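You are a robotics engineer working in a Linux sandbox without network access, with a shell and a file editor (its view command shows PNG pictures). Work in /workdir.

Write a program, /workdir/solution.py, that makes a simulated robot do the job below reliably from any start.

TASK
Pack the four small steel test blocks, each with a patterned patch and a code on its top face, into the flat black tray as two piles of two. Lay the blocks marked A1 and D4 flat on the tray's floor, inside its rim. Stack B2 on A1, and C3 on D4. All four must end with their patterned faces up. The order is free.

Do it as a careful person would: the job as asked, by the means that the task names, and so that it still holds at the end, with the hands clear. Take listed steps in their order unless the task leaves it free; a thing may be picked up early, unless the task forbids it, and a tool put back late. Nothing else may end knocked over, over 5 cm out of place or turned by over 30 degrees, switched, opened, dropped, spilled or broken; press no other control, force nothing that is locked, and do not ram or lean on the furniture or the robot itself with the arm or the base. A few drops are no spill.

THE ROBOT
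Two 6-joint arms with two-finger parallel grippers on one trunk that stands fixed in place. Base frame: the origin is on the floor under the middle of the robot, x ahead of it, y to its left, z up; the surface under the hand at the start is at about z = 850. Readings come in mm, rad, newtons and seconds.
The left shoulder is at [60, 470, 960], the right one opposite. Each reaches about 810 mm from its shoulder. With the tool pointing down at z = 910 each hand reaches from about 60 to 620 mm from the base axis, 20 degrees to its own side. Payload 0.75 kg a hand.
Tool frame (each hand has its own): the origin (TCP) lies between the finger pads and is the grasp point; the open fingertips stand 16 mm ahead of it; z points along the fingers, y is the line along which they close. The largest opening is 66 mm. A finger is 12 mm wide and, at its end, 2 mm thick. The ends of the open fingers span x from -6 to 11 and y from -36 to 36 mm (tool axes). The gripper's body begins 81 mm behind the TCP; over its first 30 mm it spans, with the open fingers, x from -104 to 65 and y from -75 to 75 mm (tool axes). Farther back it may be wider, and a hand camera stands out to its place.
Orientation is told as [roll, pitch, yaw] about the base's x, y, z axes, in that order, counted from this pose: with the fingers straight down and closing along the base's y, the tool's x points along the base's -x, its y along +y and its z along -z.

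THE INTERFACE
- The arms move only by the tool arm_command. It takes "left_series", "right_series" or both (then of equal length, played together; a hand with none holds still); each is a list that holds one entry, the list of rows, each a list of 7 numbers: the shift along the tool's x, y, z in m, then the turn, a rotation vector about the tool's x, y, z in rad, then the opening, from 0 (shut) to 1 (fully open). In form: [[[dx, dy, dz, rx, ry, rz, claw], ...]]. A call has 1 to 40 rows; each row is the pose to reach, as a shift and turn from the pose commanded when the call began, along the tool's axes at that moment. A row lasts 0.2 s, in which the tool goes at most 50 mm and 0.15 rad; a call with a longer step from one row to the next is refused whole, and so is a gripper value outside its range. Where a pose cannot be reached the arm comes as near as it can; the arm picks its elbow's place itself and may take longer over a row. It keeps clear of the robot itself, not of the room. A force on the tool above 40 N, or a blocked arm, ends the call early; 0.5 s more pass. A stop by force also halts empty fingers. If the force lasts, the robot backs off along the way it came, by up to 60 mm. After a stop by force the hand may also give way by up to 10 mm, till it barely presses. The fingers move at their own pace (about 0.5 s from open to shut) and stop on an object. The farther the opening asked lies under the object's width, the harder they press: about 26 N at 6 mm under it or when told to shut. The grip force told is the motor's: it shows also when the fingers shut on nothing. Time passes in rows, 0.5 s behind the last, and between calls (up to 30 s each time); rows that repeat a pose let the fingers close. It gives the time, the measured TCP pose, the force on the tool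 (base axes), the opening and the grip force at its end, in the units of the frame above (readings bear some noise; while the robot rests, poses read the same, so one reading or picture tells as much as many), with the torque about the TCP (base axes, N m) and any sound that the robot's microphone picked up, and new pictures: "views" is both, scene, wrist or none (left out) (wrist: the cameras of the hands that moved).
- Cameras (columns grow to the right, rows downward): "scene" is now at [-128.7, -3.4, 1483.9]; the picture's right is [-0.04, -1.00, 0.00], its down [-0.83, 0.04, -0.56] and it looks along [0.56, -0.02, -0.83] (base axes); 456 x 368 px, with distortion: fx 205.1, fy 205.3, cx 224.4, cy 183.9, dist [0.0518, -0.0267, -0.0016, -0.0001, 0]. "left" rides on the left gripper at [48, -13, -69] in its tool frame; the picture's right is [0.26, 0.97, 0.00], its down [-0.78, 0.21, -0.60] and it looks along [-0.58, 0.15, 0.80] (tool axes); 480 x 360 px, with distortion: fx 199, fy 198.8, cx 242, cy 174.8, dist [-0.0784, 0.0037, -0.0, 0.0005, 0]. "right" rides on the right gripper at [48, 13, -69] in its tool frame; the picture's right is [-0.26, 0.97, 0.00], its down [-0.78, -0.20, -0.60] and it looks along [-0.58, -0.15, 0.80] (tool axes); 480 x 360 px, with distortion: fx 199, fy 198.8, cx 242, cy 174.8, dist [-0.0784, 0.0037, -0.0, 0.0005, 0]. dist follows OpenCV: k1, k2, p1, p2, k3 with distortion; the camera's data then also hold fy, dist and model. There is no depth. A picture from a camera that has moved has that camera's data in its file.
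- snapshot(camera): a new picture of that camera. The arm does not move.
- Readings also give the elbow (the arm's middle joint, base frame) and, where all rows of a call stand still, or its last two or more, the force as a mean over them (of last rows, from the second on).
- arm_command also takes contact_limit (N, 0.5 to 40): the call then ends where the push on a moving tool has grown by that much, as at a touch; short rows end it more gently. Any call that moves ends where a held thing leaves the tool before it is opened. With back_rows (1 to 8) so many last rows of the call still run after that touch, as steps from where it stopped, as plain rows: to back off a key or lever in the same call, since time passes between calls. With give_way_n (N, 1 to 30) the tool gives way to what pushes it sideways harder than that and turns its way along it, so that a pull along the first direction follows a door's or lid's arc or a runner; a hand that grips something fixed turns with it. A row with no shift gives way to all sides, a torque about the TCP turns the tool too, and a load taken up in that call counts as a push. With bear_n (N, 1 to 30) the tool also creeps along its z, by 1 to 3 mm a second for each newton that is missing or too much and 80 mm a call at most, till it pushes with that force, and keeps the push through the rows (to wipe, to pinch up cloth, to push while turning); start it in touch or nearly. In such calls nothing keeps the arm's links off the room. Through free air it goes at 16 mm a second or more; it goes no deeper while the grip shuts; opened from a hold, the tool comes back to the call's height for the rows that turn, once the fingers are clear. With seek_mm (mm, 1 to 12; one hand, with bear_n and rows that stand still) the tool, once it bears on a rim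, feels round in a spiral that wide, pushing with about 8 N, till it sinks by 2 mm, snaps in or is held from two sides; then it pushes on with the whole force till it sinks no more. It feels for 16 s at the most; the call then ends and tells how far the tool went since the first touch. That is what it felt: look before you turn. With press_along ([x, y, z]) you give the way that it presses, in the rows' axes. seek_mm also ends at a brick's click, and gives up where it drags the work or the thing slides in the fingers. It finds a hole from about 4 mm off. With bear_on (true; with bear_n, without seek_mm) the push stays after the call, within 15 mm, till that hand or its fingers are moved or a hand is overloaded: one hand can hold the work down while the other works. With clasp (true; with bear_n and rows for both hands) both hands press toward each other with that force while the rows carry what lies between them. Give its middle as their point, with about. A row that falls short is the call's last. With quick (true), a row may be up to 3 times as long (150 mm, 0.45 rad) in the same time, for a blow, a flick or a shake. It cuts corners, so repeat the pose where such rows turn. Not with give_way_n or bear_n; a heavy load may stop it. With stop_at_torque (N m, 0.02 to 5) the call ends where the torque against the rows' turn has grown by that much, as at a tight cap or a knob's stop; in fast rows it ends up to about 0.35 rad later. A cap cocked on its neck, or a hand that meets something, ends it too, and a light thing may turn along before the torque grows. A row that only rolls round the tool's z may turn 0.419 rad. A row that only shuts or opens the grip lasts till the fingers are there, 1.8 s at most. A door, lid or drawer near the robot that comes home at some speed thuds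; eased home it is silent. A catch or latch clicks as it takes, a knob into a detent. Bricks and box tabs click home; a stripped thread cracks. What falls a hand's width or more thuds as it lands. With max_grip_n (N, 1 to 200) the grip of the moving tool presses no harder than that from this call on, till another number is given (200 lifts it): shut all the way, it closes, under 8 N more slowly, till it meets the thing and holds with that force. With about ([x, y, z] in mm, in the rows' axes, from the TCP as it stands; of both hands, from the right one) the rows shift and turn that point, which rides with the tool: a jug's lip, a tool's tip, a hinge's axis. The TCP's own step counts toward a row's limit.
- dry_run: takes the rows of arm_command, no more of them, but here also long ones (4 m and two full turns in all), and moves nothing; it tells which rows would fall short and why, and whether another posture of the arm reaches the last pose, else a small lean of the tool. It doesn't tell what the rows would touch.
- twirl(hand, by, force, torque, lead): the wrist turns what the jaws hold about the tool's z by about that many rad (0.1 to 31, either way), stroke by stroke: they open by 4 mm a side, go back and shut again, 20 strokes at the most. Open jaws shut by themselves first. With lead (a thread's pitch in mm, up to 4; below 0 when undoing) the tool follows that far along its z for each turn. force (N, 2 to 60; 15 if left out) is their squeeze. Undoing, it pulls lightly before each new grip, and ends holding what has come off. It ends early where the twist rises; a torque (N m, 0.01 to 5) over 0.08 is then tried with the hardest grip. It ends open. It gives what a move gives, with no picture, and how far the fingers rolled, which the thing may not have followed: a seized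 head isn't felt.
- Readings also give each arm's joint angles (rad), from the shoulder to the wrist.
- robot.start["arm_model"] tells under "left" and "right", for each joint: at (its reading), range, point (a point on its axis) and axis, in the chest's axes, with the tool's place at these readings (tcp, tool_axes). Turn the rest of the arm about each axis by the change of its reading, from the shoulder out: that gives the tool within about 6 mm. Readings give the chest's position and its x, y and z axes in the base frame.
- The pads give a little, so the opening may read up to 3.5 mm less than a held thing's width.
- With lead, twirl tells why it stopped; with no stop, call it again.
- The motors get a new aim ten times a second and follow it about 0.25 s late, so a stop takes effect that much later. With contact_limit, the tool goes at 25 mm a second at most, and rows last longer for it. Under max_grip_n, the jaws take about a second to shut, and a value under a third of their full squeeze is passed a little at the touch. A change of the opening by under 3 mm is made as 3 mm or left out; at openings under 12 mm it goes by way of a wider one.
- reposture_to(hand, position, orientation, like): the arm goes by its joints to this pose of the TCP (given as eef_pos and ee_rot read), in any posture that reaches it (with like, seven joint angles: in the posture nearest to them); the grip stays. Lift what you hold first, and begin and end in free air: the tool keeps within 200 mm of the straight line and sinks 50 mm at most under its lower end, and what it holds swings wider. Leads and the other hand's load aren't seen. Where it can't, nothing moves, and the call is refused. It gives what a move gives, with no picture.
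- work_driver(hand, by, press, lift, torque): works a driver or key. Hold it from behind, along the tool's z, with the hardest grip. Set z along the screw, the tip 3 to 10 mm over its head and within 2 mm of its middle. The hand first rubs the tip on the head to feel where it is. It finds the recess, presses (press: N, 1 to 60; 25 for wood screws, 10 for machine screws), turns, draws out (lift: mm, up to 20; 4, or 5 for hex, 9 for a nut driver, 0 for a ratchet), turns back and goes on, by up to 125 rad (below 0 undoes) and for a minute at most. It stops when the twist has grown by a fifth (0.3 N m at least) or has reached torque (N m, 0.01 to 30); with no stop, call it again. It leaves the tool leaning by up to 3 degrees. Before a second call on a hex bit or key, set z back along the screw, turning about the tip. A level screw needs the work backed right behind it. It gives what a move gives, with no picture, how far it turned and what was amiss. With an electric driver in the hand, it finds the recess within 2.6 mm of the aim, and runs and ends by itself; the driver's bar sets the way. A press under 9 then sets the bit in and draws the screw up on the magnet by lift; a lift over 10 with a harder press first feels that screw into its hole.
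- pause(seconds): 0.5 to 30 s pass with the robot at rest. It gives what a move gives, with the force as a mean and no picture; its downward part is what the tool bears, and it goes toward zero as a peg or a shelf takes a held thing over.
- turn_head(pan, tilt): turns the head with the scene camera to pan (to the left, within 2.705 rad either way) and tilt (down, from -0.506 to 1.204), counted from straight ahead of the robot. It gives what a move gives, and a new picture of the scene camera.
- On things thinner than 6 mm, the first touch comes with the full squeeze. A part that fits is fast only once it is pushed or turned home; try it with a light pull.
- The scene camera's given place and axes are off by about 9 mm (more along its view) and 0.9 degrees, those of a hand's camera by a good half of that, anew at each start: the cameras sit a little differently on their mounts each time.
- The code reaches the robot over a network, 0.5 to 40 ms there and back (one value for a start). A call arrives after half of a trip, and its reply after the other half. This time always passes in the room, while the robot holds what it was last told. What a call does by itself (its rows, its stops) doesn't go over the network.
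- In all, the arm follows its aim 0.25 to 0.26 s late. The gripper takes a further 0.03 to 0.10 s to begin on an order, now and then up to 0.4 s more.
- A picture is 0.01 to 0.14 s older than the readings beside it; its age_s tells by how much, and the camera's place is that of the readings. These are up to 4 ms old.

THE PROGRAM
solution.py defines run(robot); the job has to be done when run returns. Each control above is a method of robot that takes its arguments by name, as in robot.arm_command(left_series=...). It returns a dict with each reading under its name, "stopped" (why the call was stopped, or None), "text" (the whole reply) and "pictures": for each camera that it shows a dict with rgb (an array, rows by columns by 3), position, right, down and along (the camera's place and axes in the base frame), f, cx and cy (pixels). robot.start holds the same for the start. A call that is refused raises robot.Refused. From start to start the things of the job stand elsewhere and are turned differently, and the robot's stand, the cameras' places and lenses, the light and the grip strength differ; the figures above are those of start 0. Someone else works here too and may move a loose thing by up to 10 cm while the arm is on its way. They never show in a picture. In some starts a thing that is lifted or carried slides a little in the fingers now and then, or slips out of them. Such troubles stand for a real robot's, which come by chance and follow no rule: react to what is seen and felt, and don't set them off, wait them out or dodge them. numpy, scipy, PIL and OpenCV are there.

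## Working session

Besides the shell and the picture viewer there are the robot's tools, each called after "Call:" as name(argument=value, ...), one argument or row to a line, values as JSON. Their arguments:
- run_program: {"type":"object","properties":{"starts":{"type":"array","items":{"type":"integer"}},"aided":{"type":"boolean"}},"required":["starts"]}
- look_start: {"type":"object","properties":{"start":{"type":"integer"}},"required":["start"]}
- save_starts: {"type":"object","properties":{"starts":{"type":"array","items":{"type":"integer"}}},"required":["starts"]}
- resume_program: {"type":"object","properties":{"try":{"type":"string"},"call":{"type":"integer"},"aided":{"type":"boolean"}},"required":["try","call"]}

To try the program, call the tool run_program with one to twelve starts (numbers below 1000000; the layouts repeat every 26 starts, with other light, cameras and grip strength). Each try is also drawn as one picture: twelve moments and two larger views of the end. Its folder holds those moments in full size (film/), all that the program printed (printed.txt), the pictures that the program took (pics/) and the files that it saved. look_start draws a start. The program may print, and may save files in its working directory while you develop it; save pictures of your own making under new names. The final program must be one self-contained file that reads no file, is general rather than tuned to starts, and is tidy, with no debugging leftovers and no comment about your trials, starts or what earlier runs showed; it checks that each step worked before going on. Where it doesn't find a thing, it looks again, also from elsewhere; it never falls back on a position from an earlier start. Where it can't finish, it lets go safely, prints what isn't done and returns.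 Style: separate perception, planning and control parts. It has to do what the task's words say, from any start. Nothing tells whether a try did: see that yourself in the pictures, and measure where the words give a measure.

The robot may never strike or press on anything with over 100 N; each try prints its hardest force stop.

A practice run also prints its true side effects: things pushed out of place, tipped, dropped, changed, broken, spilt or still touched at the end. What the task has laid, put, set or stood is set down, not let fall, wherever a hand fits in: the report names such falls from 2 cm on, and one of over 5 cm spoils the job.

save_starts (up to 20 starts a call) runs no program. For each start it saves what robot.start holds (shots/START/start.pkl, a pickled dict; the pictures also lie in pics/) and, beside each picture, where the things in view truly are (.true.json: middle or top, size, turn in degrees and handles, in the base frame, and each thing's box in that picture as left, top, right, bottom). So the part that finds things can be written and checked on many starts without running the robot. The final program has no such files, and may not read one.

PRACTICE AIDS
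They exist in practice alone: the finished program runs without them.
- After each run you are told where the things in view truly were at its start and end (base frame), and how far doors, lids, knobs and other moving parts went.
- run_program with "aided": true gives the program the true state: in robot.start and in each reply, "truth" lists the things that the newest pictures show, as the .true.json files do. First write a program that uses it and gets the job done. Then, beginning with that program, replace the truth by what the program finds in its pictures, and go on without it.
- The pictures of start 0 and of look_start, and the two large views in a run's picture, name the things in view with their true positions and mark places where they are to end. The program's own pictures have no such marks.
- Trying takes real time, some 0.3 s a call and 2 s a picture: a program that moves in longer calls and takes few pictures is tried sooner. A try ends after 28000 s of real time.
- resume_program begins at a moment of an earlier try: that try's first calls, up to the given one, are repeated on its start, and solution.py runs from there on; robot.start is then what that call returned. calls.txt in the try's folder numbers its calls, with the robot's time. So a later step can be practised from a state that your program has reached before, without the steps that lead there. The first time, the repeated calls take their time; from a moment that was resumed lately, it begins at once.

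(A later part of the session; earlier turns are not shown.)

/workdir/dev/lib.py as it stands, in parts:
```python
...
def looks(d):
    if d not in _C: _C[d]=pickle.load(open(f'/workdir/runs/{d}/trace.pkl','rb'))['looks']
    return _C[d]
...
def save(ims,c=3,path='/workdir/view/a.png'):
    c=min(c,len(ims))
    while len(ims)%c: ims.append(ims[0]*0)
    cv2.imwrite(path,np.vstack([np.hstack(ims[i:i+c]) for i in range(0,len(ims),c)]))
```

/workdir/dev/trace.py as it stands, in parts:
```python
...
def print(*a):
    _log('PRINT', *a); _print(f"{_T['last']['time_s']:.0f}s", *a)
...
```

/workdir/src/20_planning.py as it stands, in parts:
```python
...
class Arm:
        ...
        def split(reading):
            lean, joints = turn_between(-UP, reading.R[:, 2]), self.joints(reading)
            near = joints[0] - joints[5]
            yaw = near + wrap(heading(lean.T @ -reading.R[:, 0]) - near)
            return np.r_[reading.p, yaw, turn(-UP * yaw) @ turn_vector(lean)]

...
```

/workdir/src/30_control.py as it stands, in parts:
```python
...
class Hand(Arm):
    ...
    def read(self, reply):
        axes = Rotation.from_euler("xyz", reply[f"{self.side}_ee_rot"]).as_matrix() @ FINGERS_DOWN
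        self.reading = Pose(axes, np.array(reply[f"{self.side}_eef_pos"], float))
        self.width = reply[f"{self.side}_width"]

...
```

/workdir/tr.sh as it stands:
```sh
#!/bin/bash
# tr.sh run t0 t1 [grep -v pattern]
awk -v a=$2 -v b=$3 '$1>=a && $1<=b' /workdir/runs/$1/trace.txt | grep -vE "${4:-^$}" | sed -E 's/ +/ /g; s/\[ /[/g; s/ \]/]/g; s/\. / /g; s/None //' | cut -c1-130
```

```bash
cd /workdir && cat > dev/t21.py <<'E'
from lib import *
L=looks(sys.argv[1]);ims=[]
for n in map(int,sys.argv[2:]):
    l=L[n-1];im=cv2.cvtColor(l['picture']['rgb'],cv2.COLOR_RGB2BGR).copy()
    cv2.putText(im,str(n),(5,20),0,0.7,(0,255,255),2);ims.append(im)
save(ims)
E
cd dev && python3 t21.py 013_start1 1 2 12 19 23 7; ./../tr.sh 013_start1 139 480 "move|level|held|crept" | head -150
```

```text
 139.4 look 30 l [623.6 501.8 910.3] 
 139.4 PRINT the goal of A1 does not show
 146.1 look 31 l [494.1 241 910.3] 
 146.1 SET A1 relay [490 245 862.5] y-30.0 t0.0 tool [492.7 242.6 878.5]
 152.7 letgo at [494.5 242.6 880.2]
 157.6 look 32 l [479.8 245 990.1] 
 157.6 block A1 [491.2 246.6 861.4] y-29.9 t0.8 view 1.00 agr 1.00 r ([491.0, 244.0, 857.0], 151.0, 0)
 157.6 PLACED A1 False off [-132 -148.1 -3.] y-28.2 t0.0 ([491.0, 244.0, 857.0], 151.0, 0)
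 162.5 look 33 l [611 433.3 997.7] 
 166.8 look 34 l [557.8 432.9 998.8] 
 171.0 look 35 l [653.2 435.9 991.9] 
 175.4 look 36 l [572.3 308.9 1035.1] 
 179.8 look 37 l [633.4 318.3 1022.9] 
 184.5 look 38 l [477.6 301.6 1037.9] 
 184.5 block A1 [489 247.6 859.7] y-29.6 t0.9 view 1.00 agr 1.00 r ([491.0, 244.0, 857.0], 151.0, 0)
 189.5 look 39 l [350.3 298.6 1039.7] 
 196.0 look 40 l [542.1 138.5 1028.9] 
 200.3 look 41 l [616.1 149.7 1009.9] 
 204.8 look 42 l [461.2 118.9 1037.3] 
 204.8 block A1 [493.5 251.3 866.9] y-29.4 t1.9 view 0.96 agr 1.00 r ([491.0, 244.0, 857.0], 151.0, 0)
 209.5 look 43 l [347.5 100.4 1038.8] 
 209.5 block A1 [498.4 252 865.6] y-29.9 t2.9 view 1.00 agr 1.00 r ([491.0, 244.0, 857.0], 151.0, 0)
 219.0 look 44 r [544.5 -163.4 1029.4] 
 224.0 look 45 r [616.2 -177 1016.3] 
 224.0 block B2 [680.8 -171.6 863.3] y-30.9 t0.6 view 1.00 agr 1.00 r ([677.0, -164.0, 858.0], 151.0, 0)
 230.2 look 46 r [465 -143.6 1037.9] 
 235.2 look 47 r [349.1 -131.1 1042.3] 
 235.2 tray [367.4 -269.3 855.3] y171.2 t1.0 view 0.62 agr 1.00 ([372.0, -262.0, 857.0], -6.0, 0)
 235.2 TAKE D4 right lean 0 [287.2 -419.9 865.5] y-130.7 t0.0
 243.3 look 48 r [289 -417.9 960.6] 
 243.3 block D4 [303.8 -428.1 862.9] y-131.8 t3.8 view 1.00 agr 1.00 r ([303.0, -429.0, 858.0], 51.0, 0)
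 246.7 look 49 r [300 -429.2 898.1] 
 246.7 block D4 [302.6 -428.6 867.7] y-132.8 t2.1 view 1.00 agr 0.98 r ([303.0, -429.0, 858.0], 51.0, 0)
 250.0 PRINT stopped in row 1 (right hand): the force on the tool passed its limit at 40 N (the readings are from after the stop);
 250.0 letgo at [306.1 -425.2 869.5]
 256.8 look 50 r [302.9 -428.3 1018.1] 
 256.8 block D4 [300 -428 864.4] y-131.4 t1.6 view 1.00 agr 1.00 r ([303.0, -429.0, 858.0], 51.0, 0)
 256.8 TAKE D4 right lean 10 [299.7 -432.4 865.5] y-131.4 t0.0
 265.0 look 51 r [288.3 -443 958.8] 
 265.0 block D4 [304.2 -429.2 866.5] y-132.0 t1.4 view 1.00 agr 1.00 r ([303.0, -429.0, 858.0], 51.0, 0)
 268.3 look 52 r [302.4 -430 898.9] 
 268.3 block D4 [304.8 -427.5 866.5] y-132.6 t0.5 view 1.00 agr 1.00 r ([303.0, -429.0, 858.0], 51.0, 0)
 272.3 taken [307 -426 869.4] 39.7 28.1 ([304.0, -430.0, 859.0], 51.0, 0)
 272.3 LINEUP D4 [405.7 -272.4 868.5] y-98.8 t0.0
 276.2 look 53 r [398.3 -282.3 904.9] 
 276.2 tray [373.6 -261.8 852.] y170.4 t0.7 view 0.56 agr 0.96 ([372.0, -262.0, 857.0], -6.0, 0)
 276.2 SET D4 final [413.1 -267.8 868.5] y-99.6 t0.0 tool [413.5 -265 871.9]
 281.7 letgo at [414.9 -264.8 871.5]
 286.4 look 54 r [413.1 -288.4 980.1] 
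 286.4 block D4 [418.1 -267.2 868.7] y-98.9 t0.7 view 1.00 agr 1.00 r ([417.0, -267.0, 862.0], 84.0, 0)
 286.4 tray [379.3 -260.9 849.4] y171.3 t0.9 view 0.88 agr 1.00 ([378.0, -262.0, 857.0], -6.0, 0)
 286.4 PLACED D4 True off [0.6 -0.9 1.1] y-0.2 t1.6 ([417.0, -267.0, 862.0], 84.0, 0)
 286.4 TAKE A1 left lean 10 [500.9 253.5 862.5] y-29.9 t0.0
 296.8 look 55 l [490.3 259.8 959.7] 
 296.8 block A1 [491.3 246.5 861.7] y-29.9 t0.5 view 1.00 agr 1.00 r ([491.0, 244.0, 857.0], 151.0, 0)
 300.1 look 56 l [489.1 248.7 899.7] 
 300.1 block A1 [492.4 244.6 864.4] y-30.0 t0.5 view 1.00 agr 1.00 r ([491.0, 244.0, 857.0], 151.0, 0)
 304.1 taken [496.5 242.4 870.6] 39.7 28.3 ([492.0, 244.0, 857.0], 151.0, 0)
 309.4 look 57 l [316.2 -35.7 902.7] 
 309.4 SET A1 relay [315 -35 862.5] y-90.0 t0.0 tool [314.6 -39.2 872.6]
 315.9 letgo at [320.6 -39.3 874.3]
 321.5 look 58 l [325.5 -19.3 989.9] 
 321.5 block A1 [321.7 -32.7 861.9] y-89.4 t1.3 view 1.00 agr 1.00 r ([320.0, -37.0, 857.0], 92.0, 0)
 321.5 PLACED A1 False off [-212.9 -50.9 -3.] y9.3 t0.0 ([320.0, -37.0, 857.0], 92.0, 0)
 321.5 TAKE A1 right lean 5 [322.8 -35.3 862.5] y-89.4 t0.0
 331.4 look 59 r [323.2 -41.2 956.1] 
 331.4 block A1 [321.7 -40.4 860.2] y-91.5 t0.6 view 1.00 agr 1.00 r ([320.0, -37.0, 857.0], 92.0, 0)
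 334.5 look 60 r [322.5 -42.3 896.] 
 334.5 block A1 [321.6 -40.7 862.1] y-91.9 t2.3 view 1.00 agr 0.85 r ([320.0, -37.0, 857.0], 92.0, 0)
 341.0 taken [319.2 -37.5 869.4] 39.7 28.6 ([318.0, -37.0, 857.0], 91.0, 0)
 341.0 LINEUP A1 [341 -253.4 865.5] y-98.7 t0.0
 345.2 look 61 r [332.8 -261.7 904.3] 
 345.2 tray [379.8 -263.6 848.7] y170.2 t0.6 view 0.58 agr 1.00 ([378.0, -262.0, 857.0], -6.0, 0)
 345.2 SET A1 final [340.5 -256.1 865.5] y-99.8 t0.0 tool [341 -251.6 872.1]
 351.3 letgo at [342.8 -250.2 875.8]
 355.8 look 62 r [339.5 -264.1 985.7] 
 355.8 block A1 [339.6 -252.6 868.7] y-98.8 t1.2 view 1.00 agr 1.00 r ([342.0, -252.0, 861.0], 84.0, 0)
 355.8 block D4 [414.4 -271 869.7] y-99.0 t1.4 view 1.00 agr 1.00 r ([416.0, -267.0, 862.0], 84.0, 0)
 355.8 tray [373.8 -264.9 852.1] y170.9 t0.9 view 0.96 agr 0.91 ([377.0, -262.0, 857.0], -6.0, 0)
 355.8 PLACED A1 True off [-6.6 4 0.5] y0.4 t1.6 ([342.0, -252.0, 861.0], 84.0, 0)
 355.8 TAKE C3 right lean 5 [612.1 -445 863.5] y71.6 t0.0
 361.1 look 63 r [607.4 -451.5 959.] 
 361.1 block C3 [613.8 -439.7 861.8] y71.6 t1.3 view 1.00 agr 1.00 r ([612.0, -441.0, 857.0], -106.0, 0)
 364.4 look 64 r [612.6 -441.6 897.] 
 364.4 block C3 [612.5 -440.7 864.2] y71.2 t0.6 view 1.00 agr 0.96 r ([612.0, -441.0, 857.0], -106.0, 0)
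 372.5 PRINT the grip on C3 failed
 372.5 letgo at [613 -438.2 870.2]
 379.6 look 65 r [594.3 -442.6 1013.2] 
 379.6 block C3 [611.9 -444.4 861.5] y71.7 t0.7 view 1.00 agr 1.00 r ([612.0, -441.0, 857.0], -106.0, 0)
 379.6 TAKE C3 right lean 15 [613.9 -444.2 863.5] y71.7 t0.0
 385.7 look 66 r [607.7 -466.7 957.1] 
 385.7 block C3 [614.7 -441.6 866.] y71.9 t0.9 view 1.00 agr 1.00 r ([612.0, -441.0, 857.0], -106.0, 0)
 388.9 look 67 r [611.4 -449 898.4] 
 388.9 block C3 [613.5 -440.5 864.5] y71.3 t0.3 view 1.00 agr 0.96 r ([612.0, -441.0, 857.0], -106.0, 0)
 392.8 taken [613.9 -439.9 870.4] 39.7 27.7 ([612.0, -441.0, 858.0], -106.0, 0)
 392.8 LINEUP C3 [414.5 -271.8 884.6] y80.6 t0.0
 397.4 look 68 r [460.6 -279.4 910.3] 
 397.4 refit D4 D4 [418 -265 869.9] y-99.7 t0.4 view 0.54 agr 1.00 ([416.0, -267.0, 862.0], 84.0, 0)
 397.4 SET C3 final [417.7 -265.1 884.6] y80.3 t0.0 tool [417.8 -263.8 894.4]
 403.8 letgo at [418.9 -263.9 894.]
 408.5 look 69 r [413.9 -291.6 1002.6] 
 408.5 block A1 [342.6 -250.6 866.5] y-98.1 t0.7 view 1.00 agr 1.00 r ([342.0, -252.0, 861.0], 85.0, 0)
 408.5 block C3 [418.4 -266.1 884.4] y81.0 t1.5 view 1.00 agr 0.92 r ([418.0, -264.0, 878.0], -96.0, 0)
 408.5 tray [377.5 -262.4 849.9] y171.6 t1.7 view 0.60 agr 0.97 ([377.0, -262.0, 857.0], -6.0, 0)
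 408.5 PLACED C3 True off [1.9 -1.4 0.4] y-0.4 t0.6 ([418.0, -264.0, 878.0], -96.0, 0)
 408.5 SLIDE B2 right hook lean 55 [-153.1 -74 -0.] [680.2 -170.2 864.5] y-30.9 t0.0
 418.8 look 70 r [647.6 -186.6 937.5] 
 418.8 block B2 [683.7 -170.3 859.5] y-31.4 t2.5 view 1.00 agr 0.79 r ([677.0, -164.0, 858.0], 151.0, 0)
 422.0 look 71 r [691.5 -170.5 899.] 
 422.0 block B2 [681.9 -171.4 866.1] y-31.2 t0.8 view 1.00 agr 0.79 r ([677.0, -164.0, 858.0], 151.0, 0)
 436.2 look 72 r [526.7 -245.5 1018.3] 
 436.2 block B2 [541.4 -255.9 866.3] y-25.0 t3.4 view 1.00 agr 1.00 r ([540.0, -249.0, 858.0], 158.0, 0)
 436.2 block [723.9 -100.7 873.4] y169.6 t8.3 view 1.00 agr 0.79 
 436.2 TAKE B2 right lean 5 [540.2 -247 864.5] y-25.0 t0.0
 442.1 look 73 r [536 -243.5 958.2] 
 442.1 block B2 [540.3 -249 862.8] y-25.5 t3.4 view 1.00 agr 1.00 r ([540.0, -249.0, 858.0], 158.0, 0)
 445.7 look 74 r [535.2 -253 896.8] 
 445.7 block B2 [539.9 -253.5 865.4] y-25.9 t1.1 view 1.00 agr 1.00 r ([540.0, -249.0, 858.0], 158.0, 0)
 450.7 taken [540.8 -258.3 870.6] 39.9 28.2 ([538.0, -253.0, 858.0], 157.0, 0)
 450.7 LINEUP B2 [345.3 -246.7 882.] y82.0 t0.0
 457.0 look 75 r [389 -250.4 923.] 
 457.0 refit A1 A1 [339.9 -253.1 869.9] y-99.2 t2.6 view 0.94 agr 0.96 ([342.0, -252.0, 861.0], 85.0, 0)
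 457.0 tray [372.6 -263 854.1] y171.0 t3.1 view 0.44 agr 1.00 ([377.0, -262.0, 857.0], -6.0, 0)
 457.0 SET B2 final [341.5 -251.2 882.] y80.7 t0.0 tool [342.1 -249 886.6]
 462.4 letgo at [342.6 -247.7 887.3]
 467.3 look 76 r [342.1 -262.3 998.8] 
 467.3 block C3 [418.6 -269.7 882.7] y80.5 t1.1 view 1.00 agr 1.00 r ([418.0, -264.0, 878.0], -96.0, 0)
 467.3 block B2 [342.1 -249.8 882.6] y81.9 t2.6 view 1.00 agr 1.00 r ([342.0, -248.0, 876.0], -95.0, 0)
 467.3 tray [376.3 -266.4 850.4] y171.0 t0.9 view 0.75 agr 0.97 ([378.0, -262.0, 857.0], -6.0, 0)
 467.3 PLACED B2 True off [4 0.2 0.7] y0.5 t1.7 ([342.0, -248.0, 876.0], -95.0, 0)
 472.5 look 77 r [376.6 -264.6 991.5] 
 472.5 block B2 [341.9 -246.3 880.8] y81.9 t1.6 view 1.00 agr 1.00 r ([342.0, -248.0, 876.0], -95.0, 0)
 472.5 block C3 [416.8 -267.7 884.2] y80.8 t1.2 view 1.00 agr 0.94 r ([418.0, -264.0, 878.0], -96.0, 0)
 472.5 tray [375.9 -263 849.9] y170.8 t0.6 view 0.60 agr 0.97 ([378.0, -262.0, 857.0], -6.0, 0)
 472.5 PRINT Done: B2 lies on A1 and C3 on D4, in the tray.
 476.2 END cpu 152 looks 77
```

View /workdir/view/a.png

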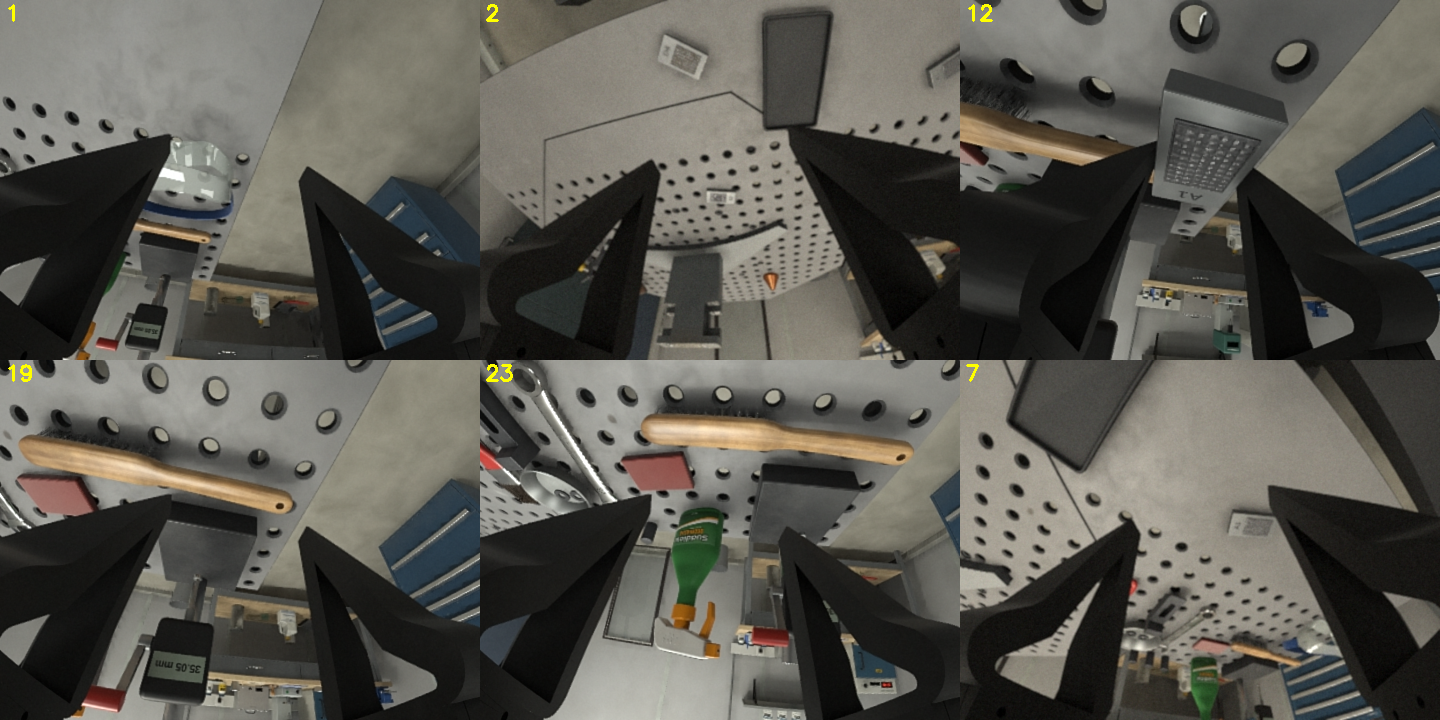

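View /workdir/runs/013_start1/film.png

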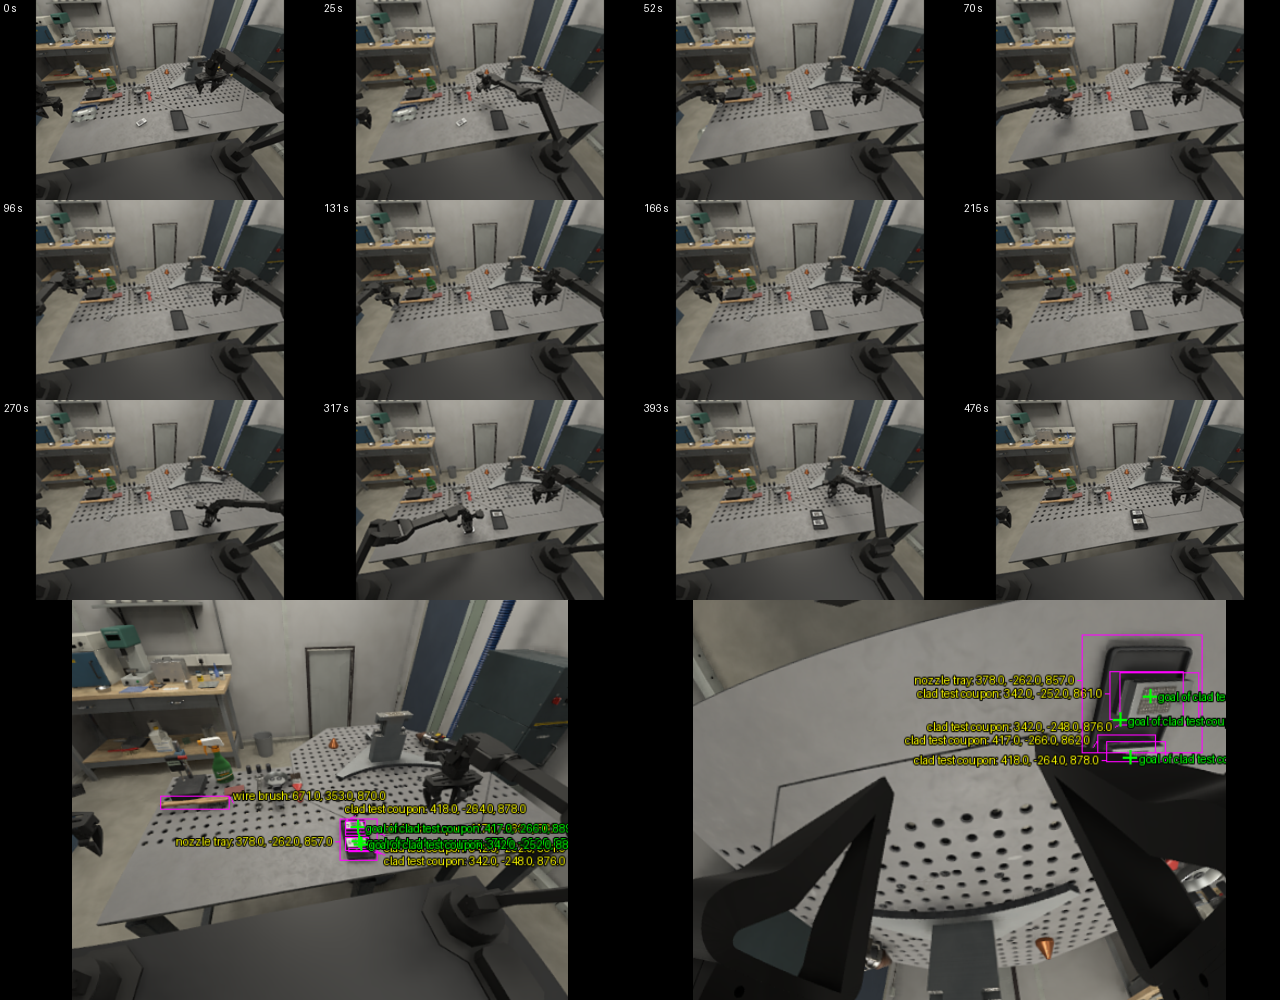

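```bash
cd /workdir && ./tr.sh 013_start1 243 257; echo; ./tr.sh 013_start1 265 287; echo; ./tr.sh 013_start1 331 380; grep -n "" runs/013_start1/calls.txt | awk '{print}' | grep -E " 24[7-9]\.| 25[0-1]\.| 37[0-3]\." | cut -c1-300
```

```text
 243.3 crept [-0.7 -1.9 -0.5]
 243.3 look 48 r [289 -417.9 960.6] 
 243.3 block D4 [303.8 -428.1 862.9] y-131.8 t3.8 view 1.00 agr 1.00 r ([303.0, -429.0, 858.0], 51.0, 0)
 243.3 level by [-1.6 3.4] 3.0 now [-3.2 1.5 0.] 5.1
 245.9 move r [300.2 -428.3 898.9] err [-0.4 -0.7 -0.] [0.1 -0.2 0.] span 272 F 7 Fz 7
 246.7 look 49 r [300 -429.2 898.1] 
 246.7 block D4 [302.6 -428.6 867.7] y-132.8 t2.1 view 1.00 agr 0.98 r ([303.0, -429.0, 858.0], 51.0, 0)
 246.7 level by [0.8 -2.] -2.3 now [-2.7 -0.6 -0.] 2.7
 248.5 move r [305.9 -425.7 878.9] err [-0.7 0.1 -1.] [0.2 -0.1 -0.2] span 276 F 12 Fz 0
 249.3 move r [305.9 -425.7 868.9] err [0.1 0.5 0.5] [-0.2 -0.1 0.4] span 274 F 16 Fz 16
 250.0 PRINT stopped in row 1 (right hand): the force on the tool passed its limit at 40 N (the readings are from after the stop);
 250.0 letgo at [306.1 -425.2 869.5]
 253.3 move r [305.5 -425 904.7] err [-0.5 -0.4 1.8] [-0.1 -0.1 -0.3] span 289 F 12 Fz -12
 254.1 move r [305 -425.4 935.] err [0.5 -0.2 0.] [-0.1 -0.1 -0.5] span 304 F 10 Fz -10
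 256.0 move r [303.6 -428.1 1015.5] err [-0.7 -0.2 1.4] [0.1 -0.4 -0.2] span 354 F 10 Fz -10
 256.8 look 50 r [302.9 -428.3 1018.1] 
 256.8 block D4 [300 -428 864.4] y-131.4 t1.6 view 1.00 agr 1.00 r ([303.0, -429.0, 858.0], 51.0, 0)
 256.8 level by [-1.6 0.1] 1.1 now [-4.2 -0.2 0.] 3.8
 256.8 TAKE D4 right lean 10 [299.7 -432.4 865.5] y-131.4 t0.0

 265.0 look 51 r [288.3 -443 958.8] 
 265.0 block D4 [304.2 -429.2 866.5] y-132.0 t1.4 view 1.00 agr 1.00 r ([303.0, -429.0, 858.0], 51.0, 0)
 265.0 level by [1.3 -0.6] -1.5 now [-3 -0.9 -0.] 2.3
 267.6 move r [302.6 -430 899.7] err [-0.2 -0.1 0.] [-0 -0 -0.3] span 261 F 7 Fz 7
 268.3 look 52 r [302.4 -430 898.9] 
 268.3 block D4 [304.8 -427.5 866.5] y-132.6 t0.5 view 1.00 agr 1.00 r ([303.0, -429.0, 858.0], 51.0, 0)
 268.3 level by [0.2 -0.5] -1.0 now [-2.9 -1.4 -0.] 1.3
 270.2 move r [304.8 -427.7 880.] err [0.1 -0.3 -0.8] [0.2 -0.1 0.1] span 255 F 8 Fz 8
 270.9 move r [305.9 -426.4 870.1] err [0.5 0.6 -0.1] [0.1 -0.1 -0.] span 252 F 14 Fz 13
 272.3 taken [307 -426 869.4] 39.7 28.1 ([304.0, -430.0, 859.0], 51.0, 0)
 272.3 LINEUP D4 [405.7 -272.4 868.5] y-98.8 t0.0
 273.5 move r L [307 -426 902.1] err [-0.3 -0.9 0.4] [-0.1 -0.1 0.1] span 268 F 15 Fz -14
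 275.5 move r L [395.9 -283.2 902.1] err [1.7 0.3 2.8] [-0.1 -0.3 -0.2] span 396 F 17 Fz -6
 276.2 look 53 r [398.3 -282.3 904.9] 
 276.2 held [1.4 -0.1 -1.6] [0 0.6 0.1]
 276.2 tray [373.6 -261.8 852.] y170.4 t0.7 view 0.56 agr 0.96 ([372.0, -262.0, 857.0], -6.0, 0)
 276.2 level by [0.7 -0.1] -2.2 now [-2.4 -1.9 -0.1] -0.9
 276.2 SET D4 final [413.1 -267.8 868.5] y-99.6 t0.0 tool [413.5 -265 871.9]
 277.8 move r L [413.5 -265 891.9] err [0.5 2.3 1.2] [0 -0.2 -0.1] span 415 F 16 Fz -2
 278.7 move r L [413.5 -265 876.9] err [0.5 0.3 0.1] [-0.1 -0.3 -0.1] span 409 F 5 Fz 3
 279.5 move r Lo [413.5 -265 874.4] err [0.3 -0 -1.4] [-0.1 0.2 0.] span 409 F 4 Fz 0
 280.2 move r Lo [413.5 -265 871.9] err [0.3 0.1 0.] [-0.1 0.2 0.] span 409 F 6 Fz 5
 280.9 move r Lo [413.5 -265 869.4] err [0.9 0.2 2.3] [0.1 0.1 0.] span 409 F 8 Fz 8
 281.7 move r Lo [413.5 -265 866.9] err [1.4 0.2 4.6] [0.2 -0 -0.1] span 409 F 16 Fz 16
 281.7 letgo at [414.9 -264.8 871.5]
 284.5 move r [414.2 -272 906.5] err [-1.2 -1.2 -3.3] [-0.4 0.3 -0.1] span 414 F 10 Fz -10
 285.6 move r [411.8 -286 980.1] err [1.2 -2 -0.9] [-0.3 -0.1 0.] span 439 F 10 Fz -10
 286.4 look 54 r [413.1 -288.4 980.1] 
 286.4 block D4 [418.1 -267.2 868.7] y-98.9 t0.7 view 1.00 agr 1.00 r ([417.0, -267.0, 862.0], 84.0, 0)
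 286.4 tray [379.3 -260.9 849.4] y171.3 t0.9 view 0.88 agr 1.00 ([378.0, -262.0, 857.0], -6.0, 0)
 286.4 level by [0.7 -0.6] 0.6 now [-2 -2.7 -0.1] -0.3
 286.4 PLACED D4 True off [0.6 -0.9 1.1] y-0.2 t1.6 ([417.0, -267.0, 862.0], 84.0, 0)
 286.4 TAKE A1 left lean 10 [500.9 253.5 862.5] y-29.9 t0.0

 331.4 look 59 r [323.2 -41.2 956.1] 
 331.4 block A1 [321.7 -40.4 860.2] y-91.5 t0.6 view 1.00 agr 1.00 r ([320.0, -37.0, 857.0], 92.0, 0)
 331.4 level by [0.6 0.] 2.3 now [-1.7 -3.2 -0.1] 2.1
 333.8 move r [321.6 -39.7 899.5] err [1.3 -2.5 -2.4] [-0.6 -0.4 0.4] span 517 F 7 Fz 6
 334.5 look 60 r [322.5 -42.3 896.] 
 334.5 block A1 [321.6 -40.7 862.1] y-91.9 t2.3 view 1.00 agr 0.85 r ([320.0, -37.0, 857.0], 92.0, 0)
 334.5 level by [-1.9 1.3] 0.4 now [-1.6 -0.9 -0.1] 2.4
 336.3 move r [321 -40.3 879.5] err [0 -1.8 -4.3] [-0.7 0.1 -0.3] span 504 F 23 Fz -3
 337.0 move r [321 -40.3 879.5] err [0.8 0.4 -1.] [0.2 0.1 -0.3] span 505 F 9 Fz -9
 337.8 move r [321 -39.5 869.6] err [2.2 -1.6 0.] [-0.3 -0.5 0.3] span 503 F 8 Fz 7
 338.7 move r [321 -39.5 869.6] err [2.2 -1.5 -0.2] [-0.5 -0.1 0.3] span 504 F 11 Fz 5
 339.5 move r [321 -39.5 869.6] err [-1.1 1.5 -0.4] [0.1 -0.1 -0.4] span 503 F 20 Fz 0
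 341.0 taken [319.2 -37.5 869.4] 39.7 28.6 ([318.0, -37.0, 857.0], 91.0, 0)
 341.0 LINEUP A1 [341 -253.4 865.5] y-98.7 t0.0
 342.1 move r L [319.2 -37.5 901.6] err [1.5 0.4 -1.3] [-0.3 -0.2 0.] span 512 F 13 Fz -13
 344.5 move r L [331.7 -261.5 901.6] err [1.2 0.3 2.7] [0.1 -0.6 0.2] span 361 F 17 Fz -4
 345.2 look 61 r [332.8 -261.7 904.3] 
 345.2 held [2.2 -0.2 -0.8] [-0.7 0.8 -0.2]
 345.2 tray [379.8 -263.6 848.7] y170.2 t0.6 view 0.58 agr 1.00 ([378.0, -262.0, 857.0], -6.0, 0)
 345.2 level by [0.6 -0.1] 1.3 now [-1.2 -1.4 -0.1] 3.7
 345.2 SET A1 final [340.5 -256.1 865.5] y-99.8 t0.0 tool [341 -251.6 872.1]
 346.7 move r L [341 -251.6 892.1] err [0.3 -2.3 2.9] [-0.2 0 0.1] span 368 F 14 Fz -2
 347.4 move r L [341 -251.6 892.1] err [1.9 2.5 0.8] [0.3 -0.8 -0.3] span 368 F 6 Fz 5
 348.2 move r L [341 -251.6 892.1] err [1.1 0.4 -1.5] [0.1 0 -0.2] span 368 F 3 Fz 0
 349.1 move r L [341 -251.6 877.1] err [0.4 0.3 0.6] [-0.1 -0.2 -0.] span 363 F 5 Fz 5
 349.9 move r Lo [341 -251.6 874.6] err [0.9 0.5 1.3] [0 -0.2 0.1] span 363 F 8 Fz 7
 350.6 move r Lo [341 -251.6 872.1] err [1.3 1 3.5] [0.2 -0.4 0.3] span 362 F 14 Fz 13
 351.3 move r Lo [341 -251.6 869.6] err [1.8 1.4 6.2] [0.4 -0.5 0.3] span 362 F 18 Fz 18
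 351.3 letgo at [342.8 -250.2 875.8]
 354.0 move r [342.3 -254.4 910.8] err [1.6 -1.5 -1.9] [-0.2 -0.2 -0.3] span 371 F 10 Fz -10
 355.1 move r [339.2 -261.8 985.4] err [0.4 -2.2 -0.4] [-0.4 -0.3 -0.5] span 400 F 9 Fz -9
 355.8 look 62 r [339.5 -264.1 985.7] 
 355.8 block A1 [339.6 -252.6 868.7] y-98.8 t1.2 view 1.00 agr 1.00 r ([342.0, -252.0, 861.0], 84.0, 0)
 355.8 block D4 [414.4 -271 869.7] y-99.0 t1.4 view 1.00 agr 1.00 r ([416.0, -267.0, 862.0], 84.0, 0)
 355.8 tray [373.8 -264.9 852.1] y170.9 t0.9 view 0.96 agr 0.91 ([377.0, -262.0, 857.0], -6.0, 0)
 355.8 level by [-0 -0.9] -2.7 now [-1.8 -2.1 -0.1] 1.0
 355.8 PLACED A1 True off [-6.6 4 0.5] y0.4 t1.6 ([342.0, -252.0, 861.0], 84.0, 0)
 355.8 TAKE C3 right lean 5 [612.1 -445 863.5] y71.6 t0.0
 360.4 move r [606.8 -450.4 959.1] err [0.3 -1.1 -0.1] [0.4 0 0.6] span 576 F 31 Fz -8
 361.1 look 63 r [607.4 -451.5 959.] 
 361.1 block C3 [613.8 -439.7 861.8] y71.6 t1.3 view 1.00 agr 1.00 r ([612.0, -441.0, 857.0], -106.0, 0)
 361.1 level by [-1.1 0.7] 1.9 now [-2.9 -1.4 -0.] 2.9
 363.7 move r [612.7 -441.8 899.5] err [0 -0.2 -1.3] [0.1 0 -0.2] span 568 F 8 Fz 1
 364.4 look 64 r [612.6 -441.6 897.] 
 364.4 block C3 [612.5 -440.7 864.2] y71.2 t0.6 view 1.00 agr 0.96 r ([612.0, -441.0, 857.0], -106.0, 0)
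 364.4 level by [-0.6 -0.] -0.7 now [-3.4 -1.4 -0.] 2.2
 366.2 move r [613 -439.7 879.5] err [0.7 -0.6 0.3] [-0.3 -0 -0.2] span 565 F 9 Fz 6
 367.0 move r [613.2 -438.8 869.6] err [-0.6 0.7 0.3] [0.4 -0.2 0.2] span 562 F 23 Fz 14
 372.5 PRINT the grip on C3 failed
 372.5 letgo at [613 -438.2 870.2]
 375.1 move r [611.7 -442.3 905.3] err [-0.6 0.4 -3.] [0 0.4 -0.1] span 569 F 9 Fz -8
 376.1 move r [610.1 -445 935.] err [-0.5 0.6 -0.1] [-0.1 0 -0.2] span 575 F 10 Fz -9
 378.8 move r [594.6 -442 1012.4] err [-0.3 -0.7 0.3] [0.2 0.1 0.] span 573 F 9 Fz -9
 379.6 look 65 r [594.3 -442.6 1013.2] 
 379.6 block C3 [611.9 -444.4 861.5] y71.7 t0.7 view 1.00 agr 1.00 r ([612.0, -441.0, 857.0], -106.0, 0)
 379.6 level by [0.1 -0.7] 1.7 now [-3.4 -2.1 -0.1] 3.9
 379.6 TAKE C3 right lean 15 [613.9 -444.2 863.5] y71.7 t0.0
129:129 248.5 s arm_command
130:130 249.3 s arm_command
131:131 250.0 s arm_command
132:132 251.3 s arm_command
215:215 372.5 s arm_command
216:216 373.3 s arm_command
```

```bash
cd /workdir && ls runs; ls shots | head -30; ls shots/1 shots/1/pics; cat dev/t19.py; cat dev/t20.py
```

```text
003_start0
004_start18
004_start2
004_start20
004_start3
004_start4
004_start9
005_start13
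005_start6
006_start3
007_start3
008_start0
008_start18
008_start4
008_start9
009_start18
010_start18
011_start7
012_start7
013_start1
013_start18
0
1
10
11
12
13
14
15
16
17
18
19
2
20
21
22
23
24
25
3
4
5
6
7
8
9
shots/1:
pics
start.pkl

shots/1/pics:
000_left.json
000_left.png
000_left.true.json
000_right.json
000_right.png
000_right.true.json
000_scene.json
000_scene.png
000_scene.true.json
"""block and tray refits from the truth on all recorded looks"""
import sys,time;sys.path.insert(0,'dev')
exec(open('dev/t18.py').read().split("if __name__")[0])
def true_pose(k,x):
    if k=='tray': return Pose.flat(*x['centre'][:2],TABLE_Z,np.radians(x['yaw']))
    return Pose.flat(*x['centre'][:2],x['centre'][2]+THICKNESS[k]/2-PATCH_RISE,np.radians(x['yaw'])+np.pi)
def st(t,f):
    if not f: return '---'
    s=t.step_to(f.pose);return f"{s[:3]} {np.degrees(s[3:])} v{f.in_view.mean():.2f} a{f.agreement:.2f} {f.code or ''}"
if __name__=='__main__':
  for d in sys.argv[2:]:
    cs=codes(d)
    for L in looks(d):
        if d=='008_start18' and L['n']>62: continue
        v,tool=view_of(L);c=cs[L['n']]
        if 'held' in L:
            h=nominal(c,Pose(*L['held']));v.cover((tool@h)(block_corners(c)))
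        if sys.argv[1]=='tray':
            if 'tray' not in L['truth']: continue
            t=true_pose('tray',L['truth']['tray'])
            share=v.sample(v.pixels(t(TRAY_OUTLINE.middle))[:,None])[1].mean()
            if share<0.2 or np.linalg.norm(t.p-v.pose.p)>300: continue
            print(d[4:],L['n'],'H' if 'held' in L else '',f'{share:.2f} d{np.linalg.norm(t.p-v.pose.p):.0f}',st(t,refit_tray(v,t)))
        else:
            for k in ([STACKED_ON.get(c)] if 'base' in L else [] if 'held' in L else [c]):
                if k not in L['truth']: continue
                t=true_pose(k,L['truth'][k])
                share=v.sample(v.pixels(t(FACE_OUTLINE.middle))[:,None])[1].mean()
                if share<0.3 or np.linalg.norm(t.p-v.pose.p)>260: continue
                print(d[4:],L['n'],k,'H' if 'held' in L else '',f'{share:.2f} d{np.linalg.norm(t.p-v.pose.p):.0f}',st(t,refit_block(v,k,t)))
"""montage of tray refits with the true blocks masked"""
import sys,time;sys.path.insert(0,'dev')
from lib import *
ims=[]
for a in sys.argv[1:]:
    if '_' in a: d=a;cs=codes(d);continue
    L=looks(d)[int(a)-1];v,tool=view_of(L);c=cs[L['n']];t=true_pose('tray',L['truth']['tray'])
    if 'held' in L: v.cover((tool@nominal(c,Pose(*L['held'])))(block_corners(c)))
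    for k,x in L['truth'].items():
        if k!='tray' and apart(x['centre'],t.p)<70 and not('held' in L and k==c): v.cover(true_pose(k,x)(block_corners(k)))
    f=refit_tray(v,t);g=f or fit_outline(v,tray_silhouette,t,resting_prior(v,t,.03,5),(10,6,4,2,2),6.)
    print(d,a,st(t,f),'' if f else (st(t,g),runs_on(v,g)))
    im=L['picture']['rgb'][...,::-1].copy();draw(im,v,g,tray_silhouette);im[v.free==0,0]=np.minimum(im[v.free==0,0].astype(int)+35,255)
    cv2.putText(im,f'{d} #{a}',(4,235),0,0.5,(0,255,255));ims.append(im[:240])
while len(ims)%3: ims.append(ims[0]*0)
cv2.imwrite('/workdir/view/a.png',np.vstack([np.hstack(ims[i:i+3]) for i in range(0,len(ims),3)]))
```

```bash
cd /workdir && cat > dev/t22.py <<'E'
import re,sys,glob
for d in sys.argv[1:]:
    L=open(f'/workdir/runs/{d}/trace.txt').read().split('\n');last=None;take=None;pend=None
    for i,l in enumerate(L):
        if 'TAKE' in l: take=' '.join(l.split()[2:6])
        if ' move ' in l: last=l
        if 'taken' in l or 'grip on' in l or ('stopped' in l):
            held=next((x for x in L[i:i+12] if ' held ' in x),'')
            f=lambda s:re.sub(r' +',' ',s)
            print(d[4:],take,'|',f(last[last.index('err'):]),'| dt',round(float(l.split()[0])-float(last.split()[0]),1),'OK' if 'taken' in l else 'FAIL',f(held[7:]))
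E
python3 dev/t22.py $(cd runs; ls -d 00[5-9]* 01*) | cut -c1-190
```

```text
Traceback (most recent call last):
  File "/workdir/dev/t22.py", line 3, in <module>
    L=open(f'/workdir/runs/{d}/trace.txt').read().split('\n');last=None;take=None;pend=None
      ~~~~^^^^^^^^^^^^^^^^^^^^^^^^^^^^^^^^
FileNotFoundError: [Errno 2] No such file or directory: '/workdir/runs/005_start13/trace.txt'
```

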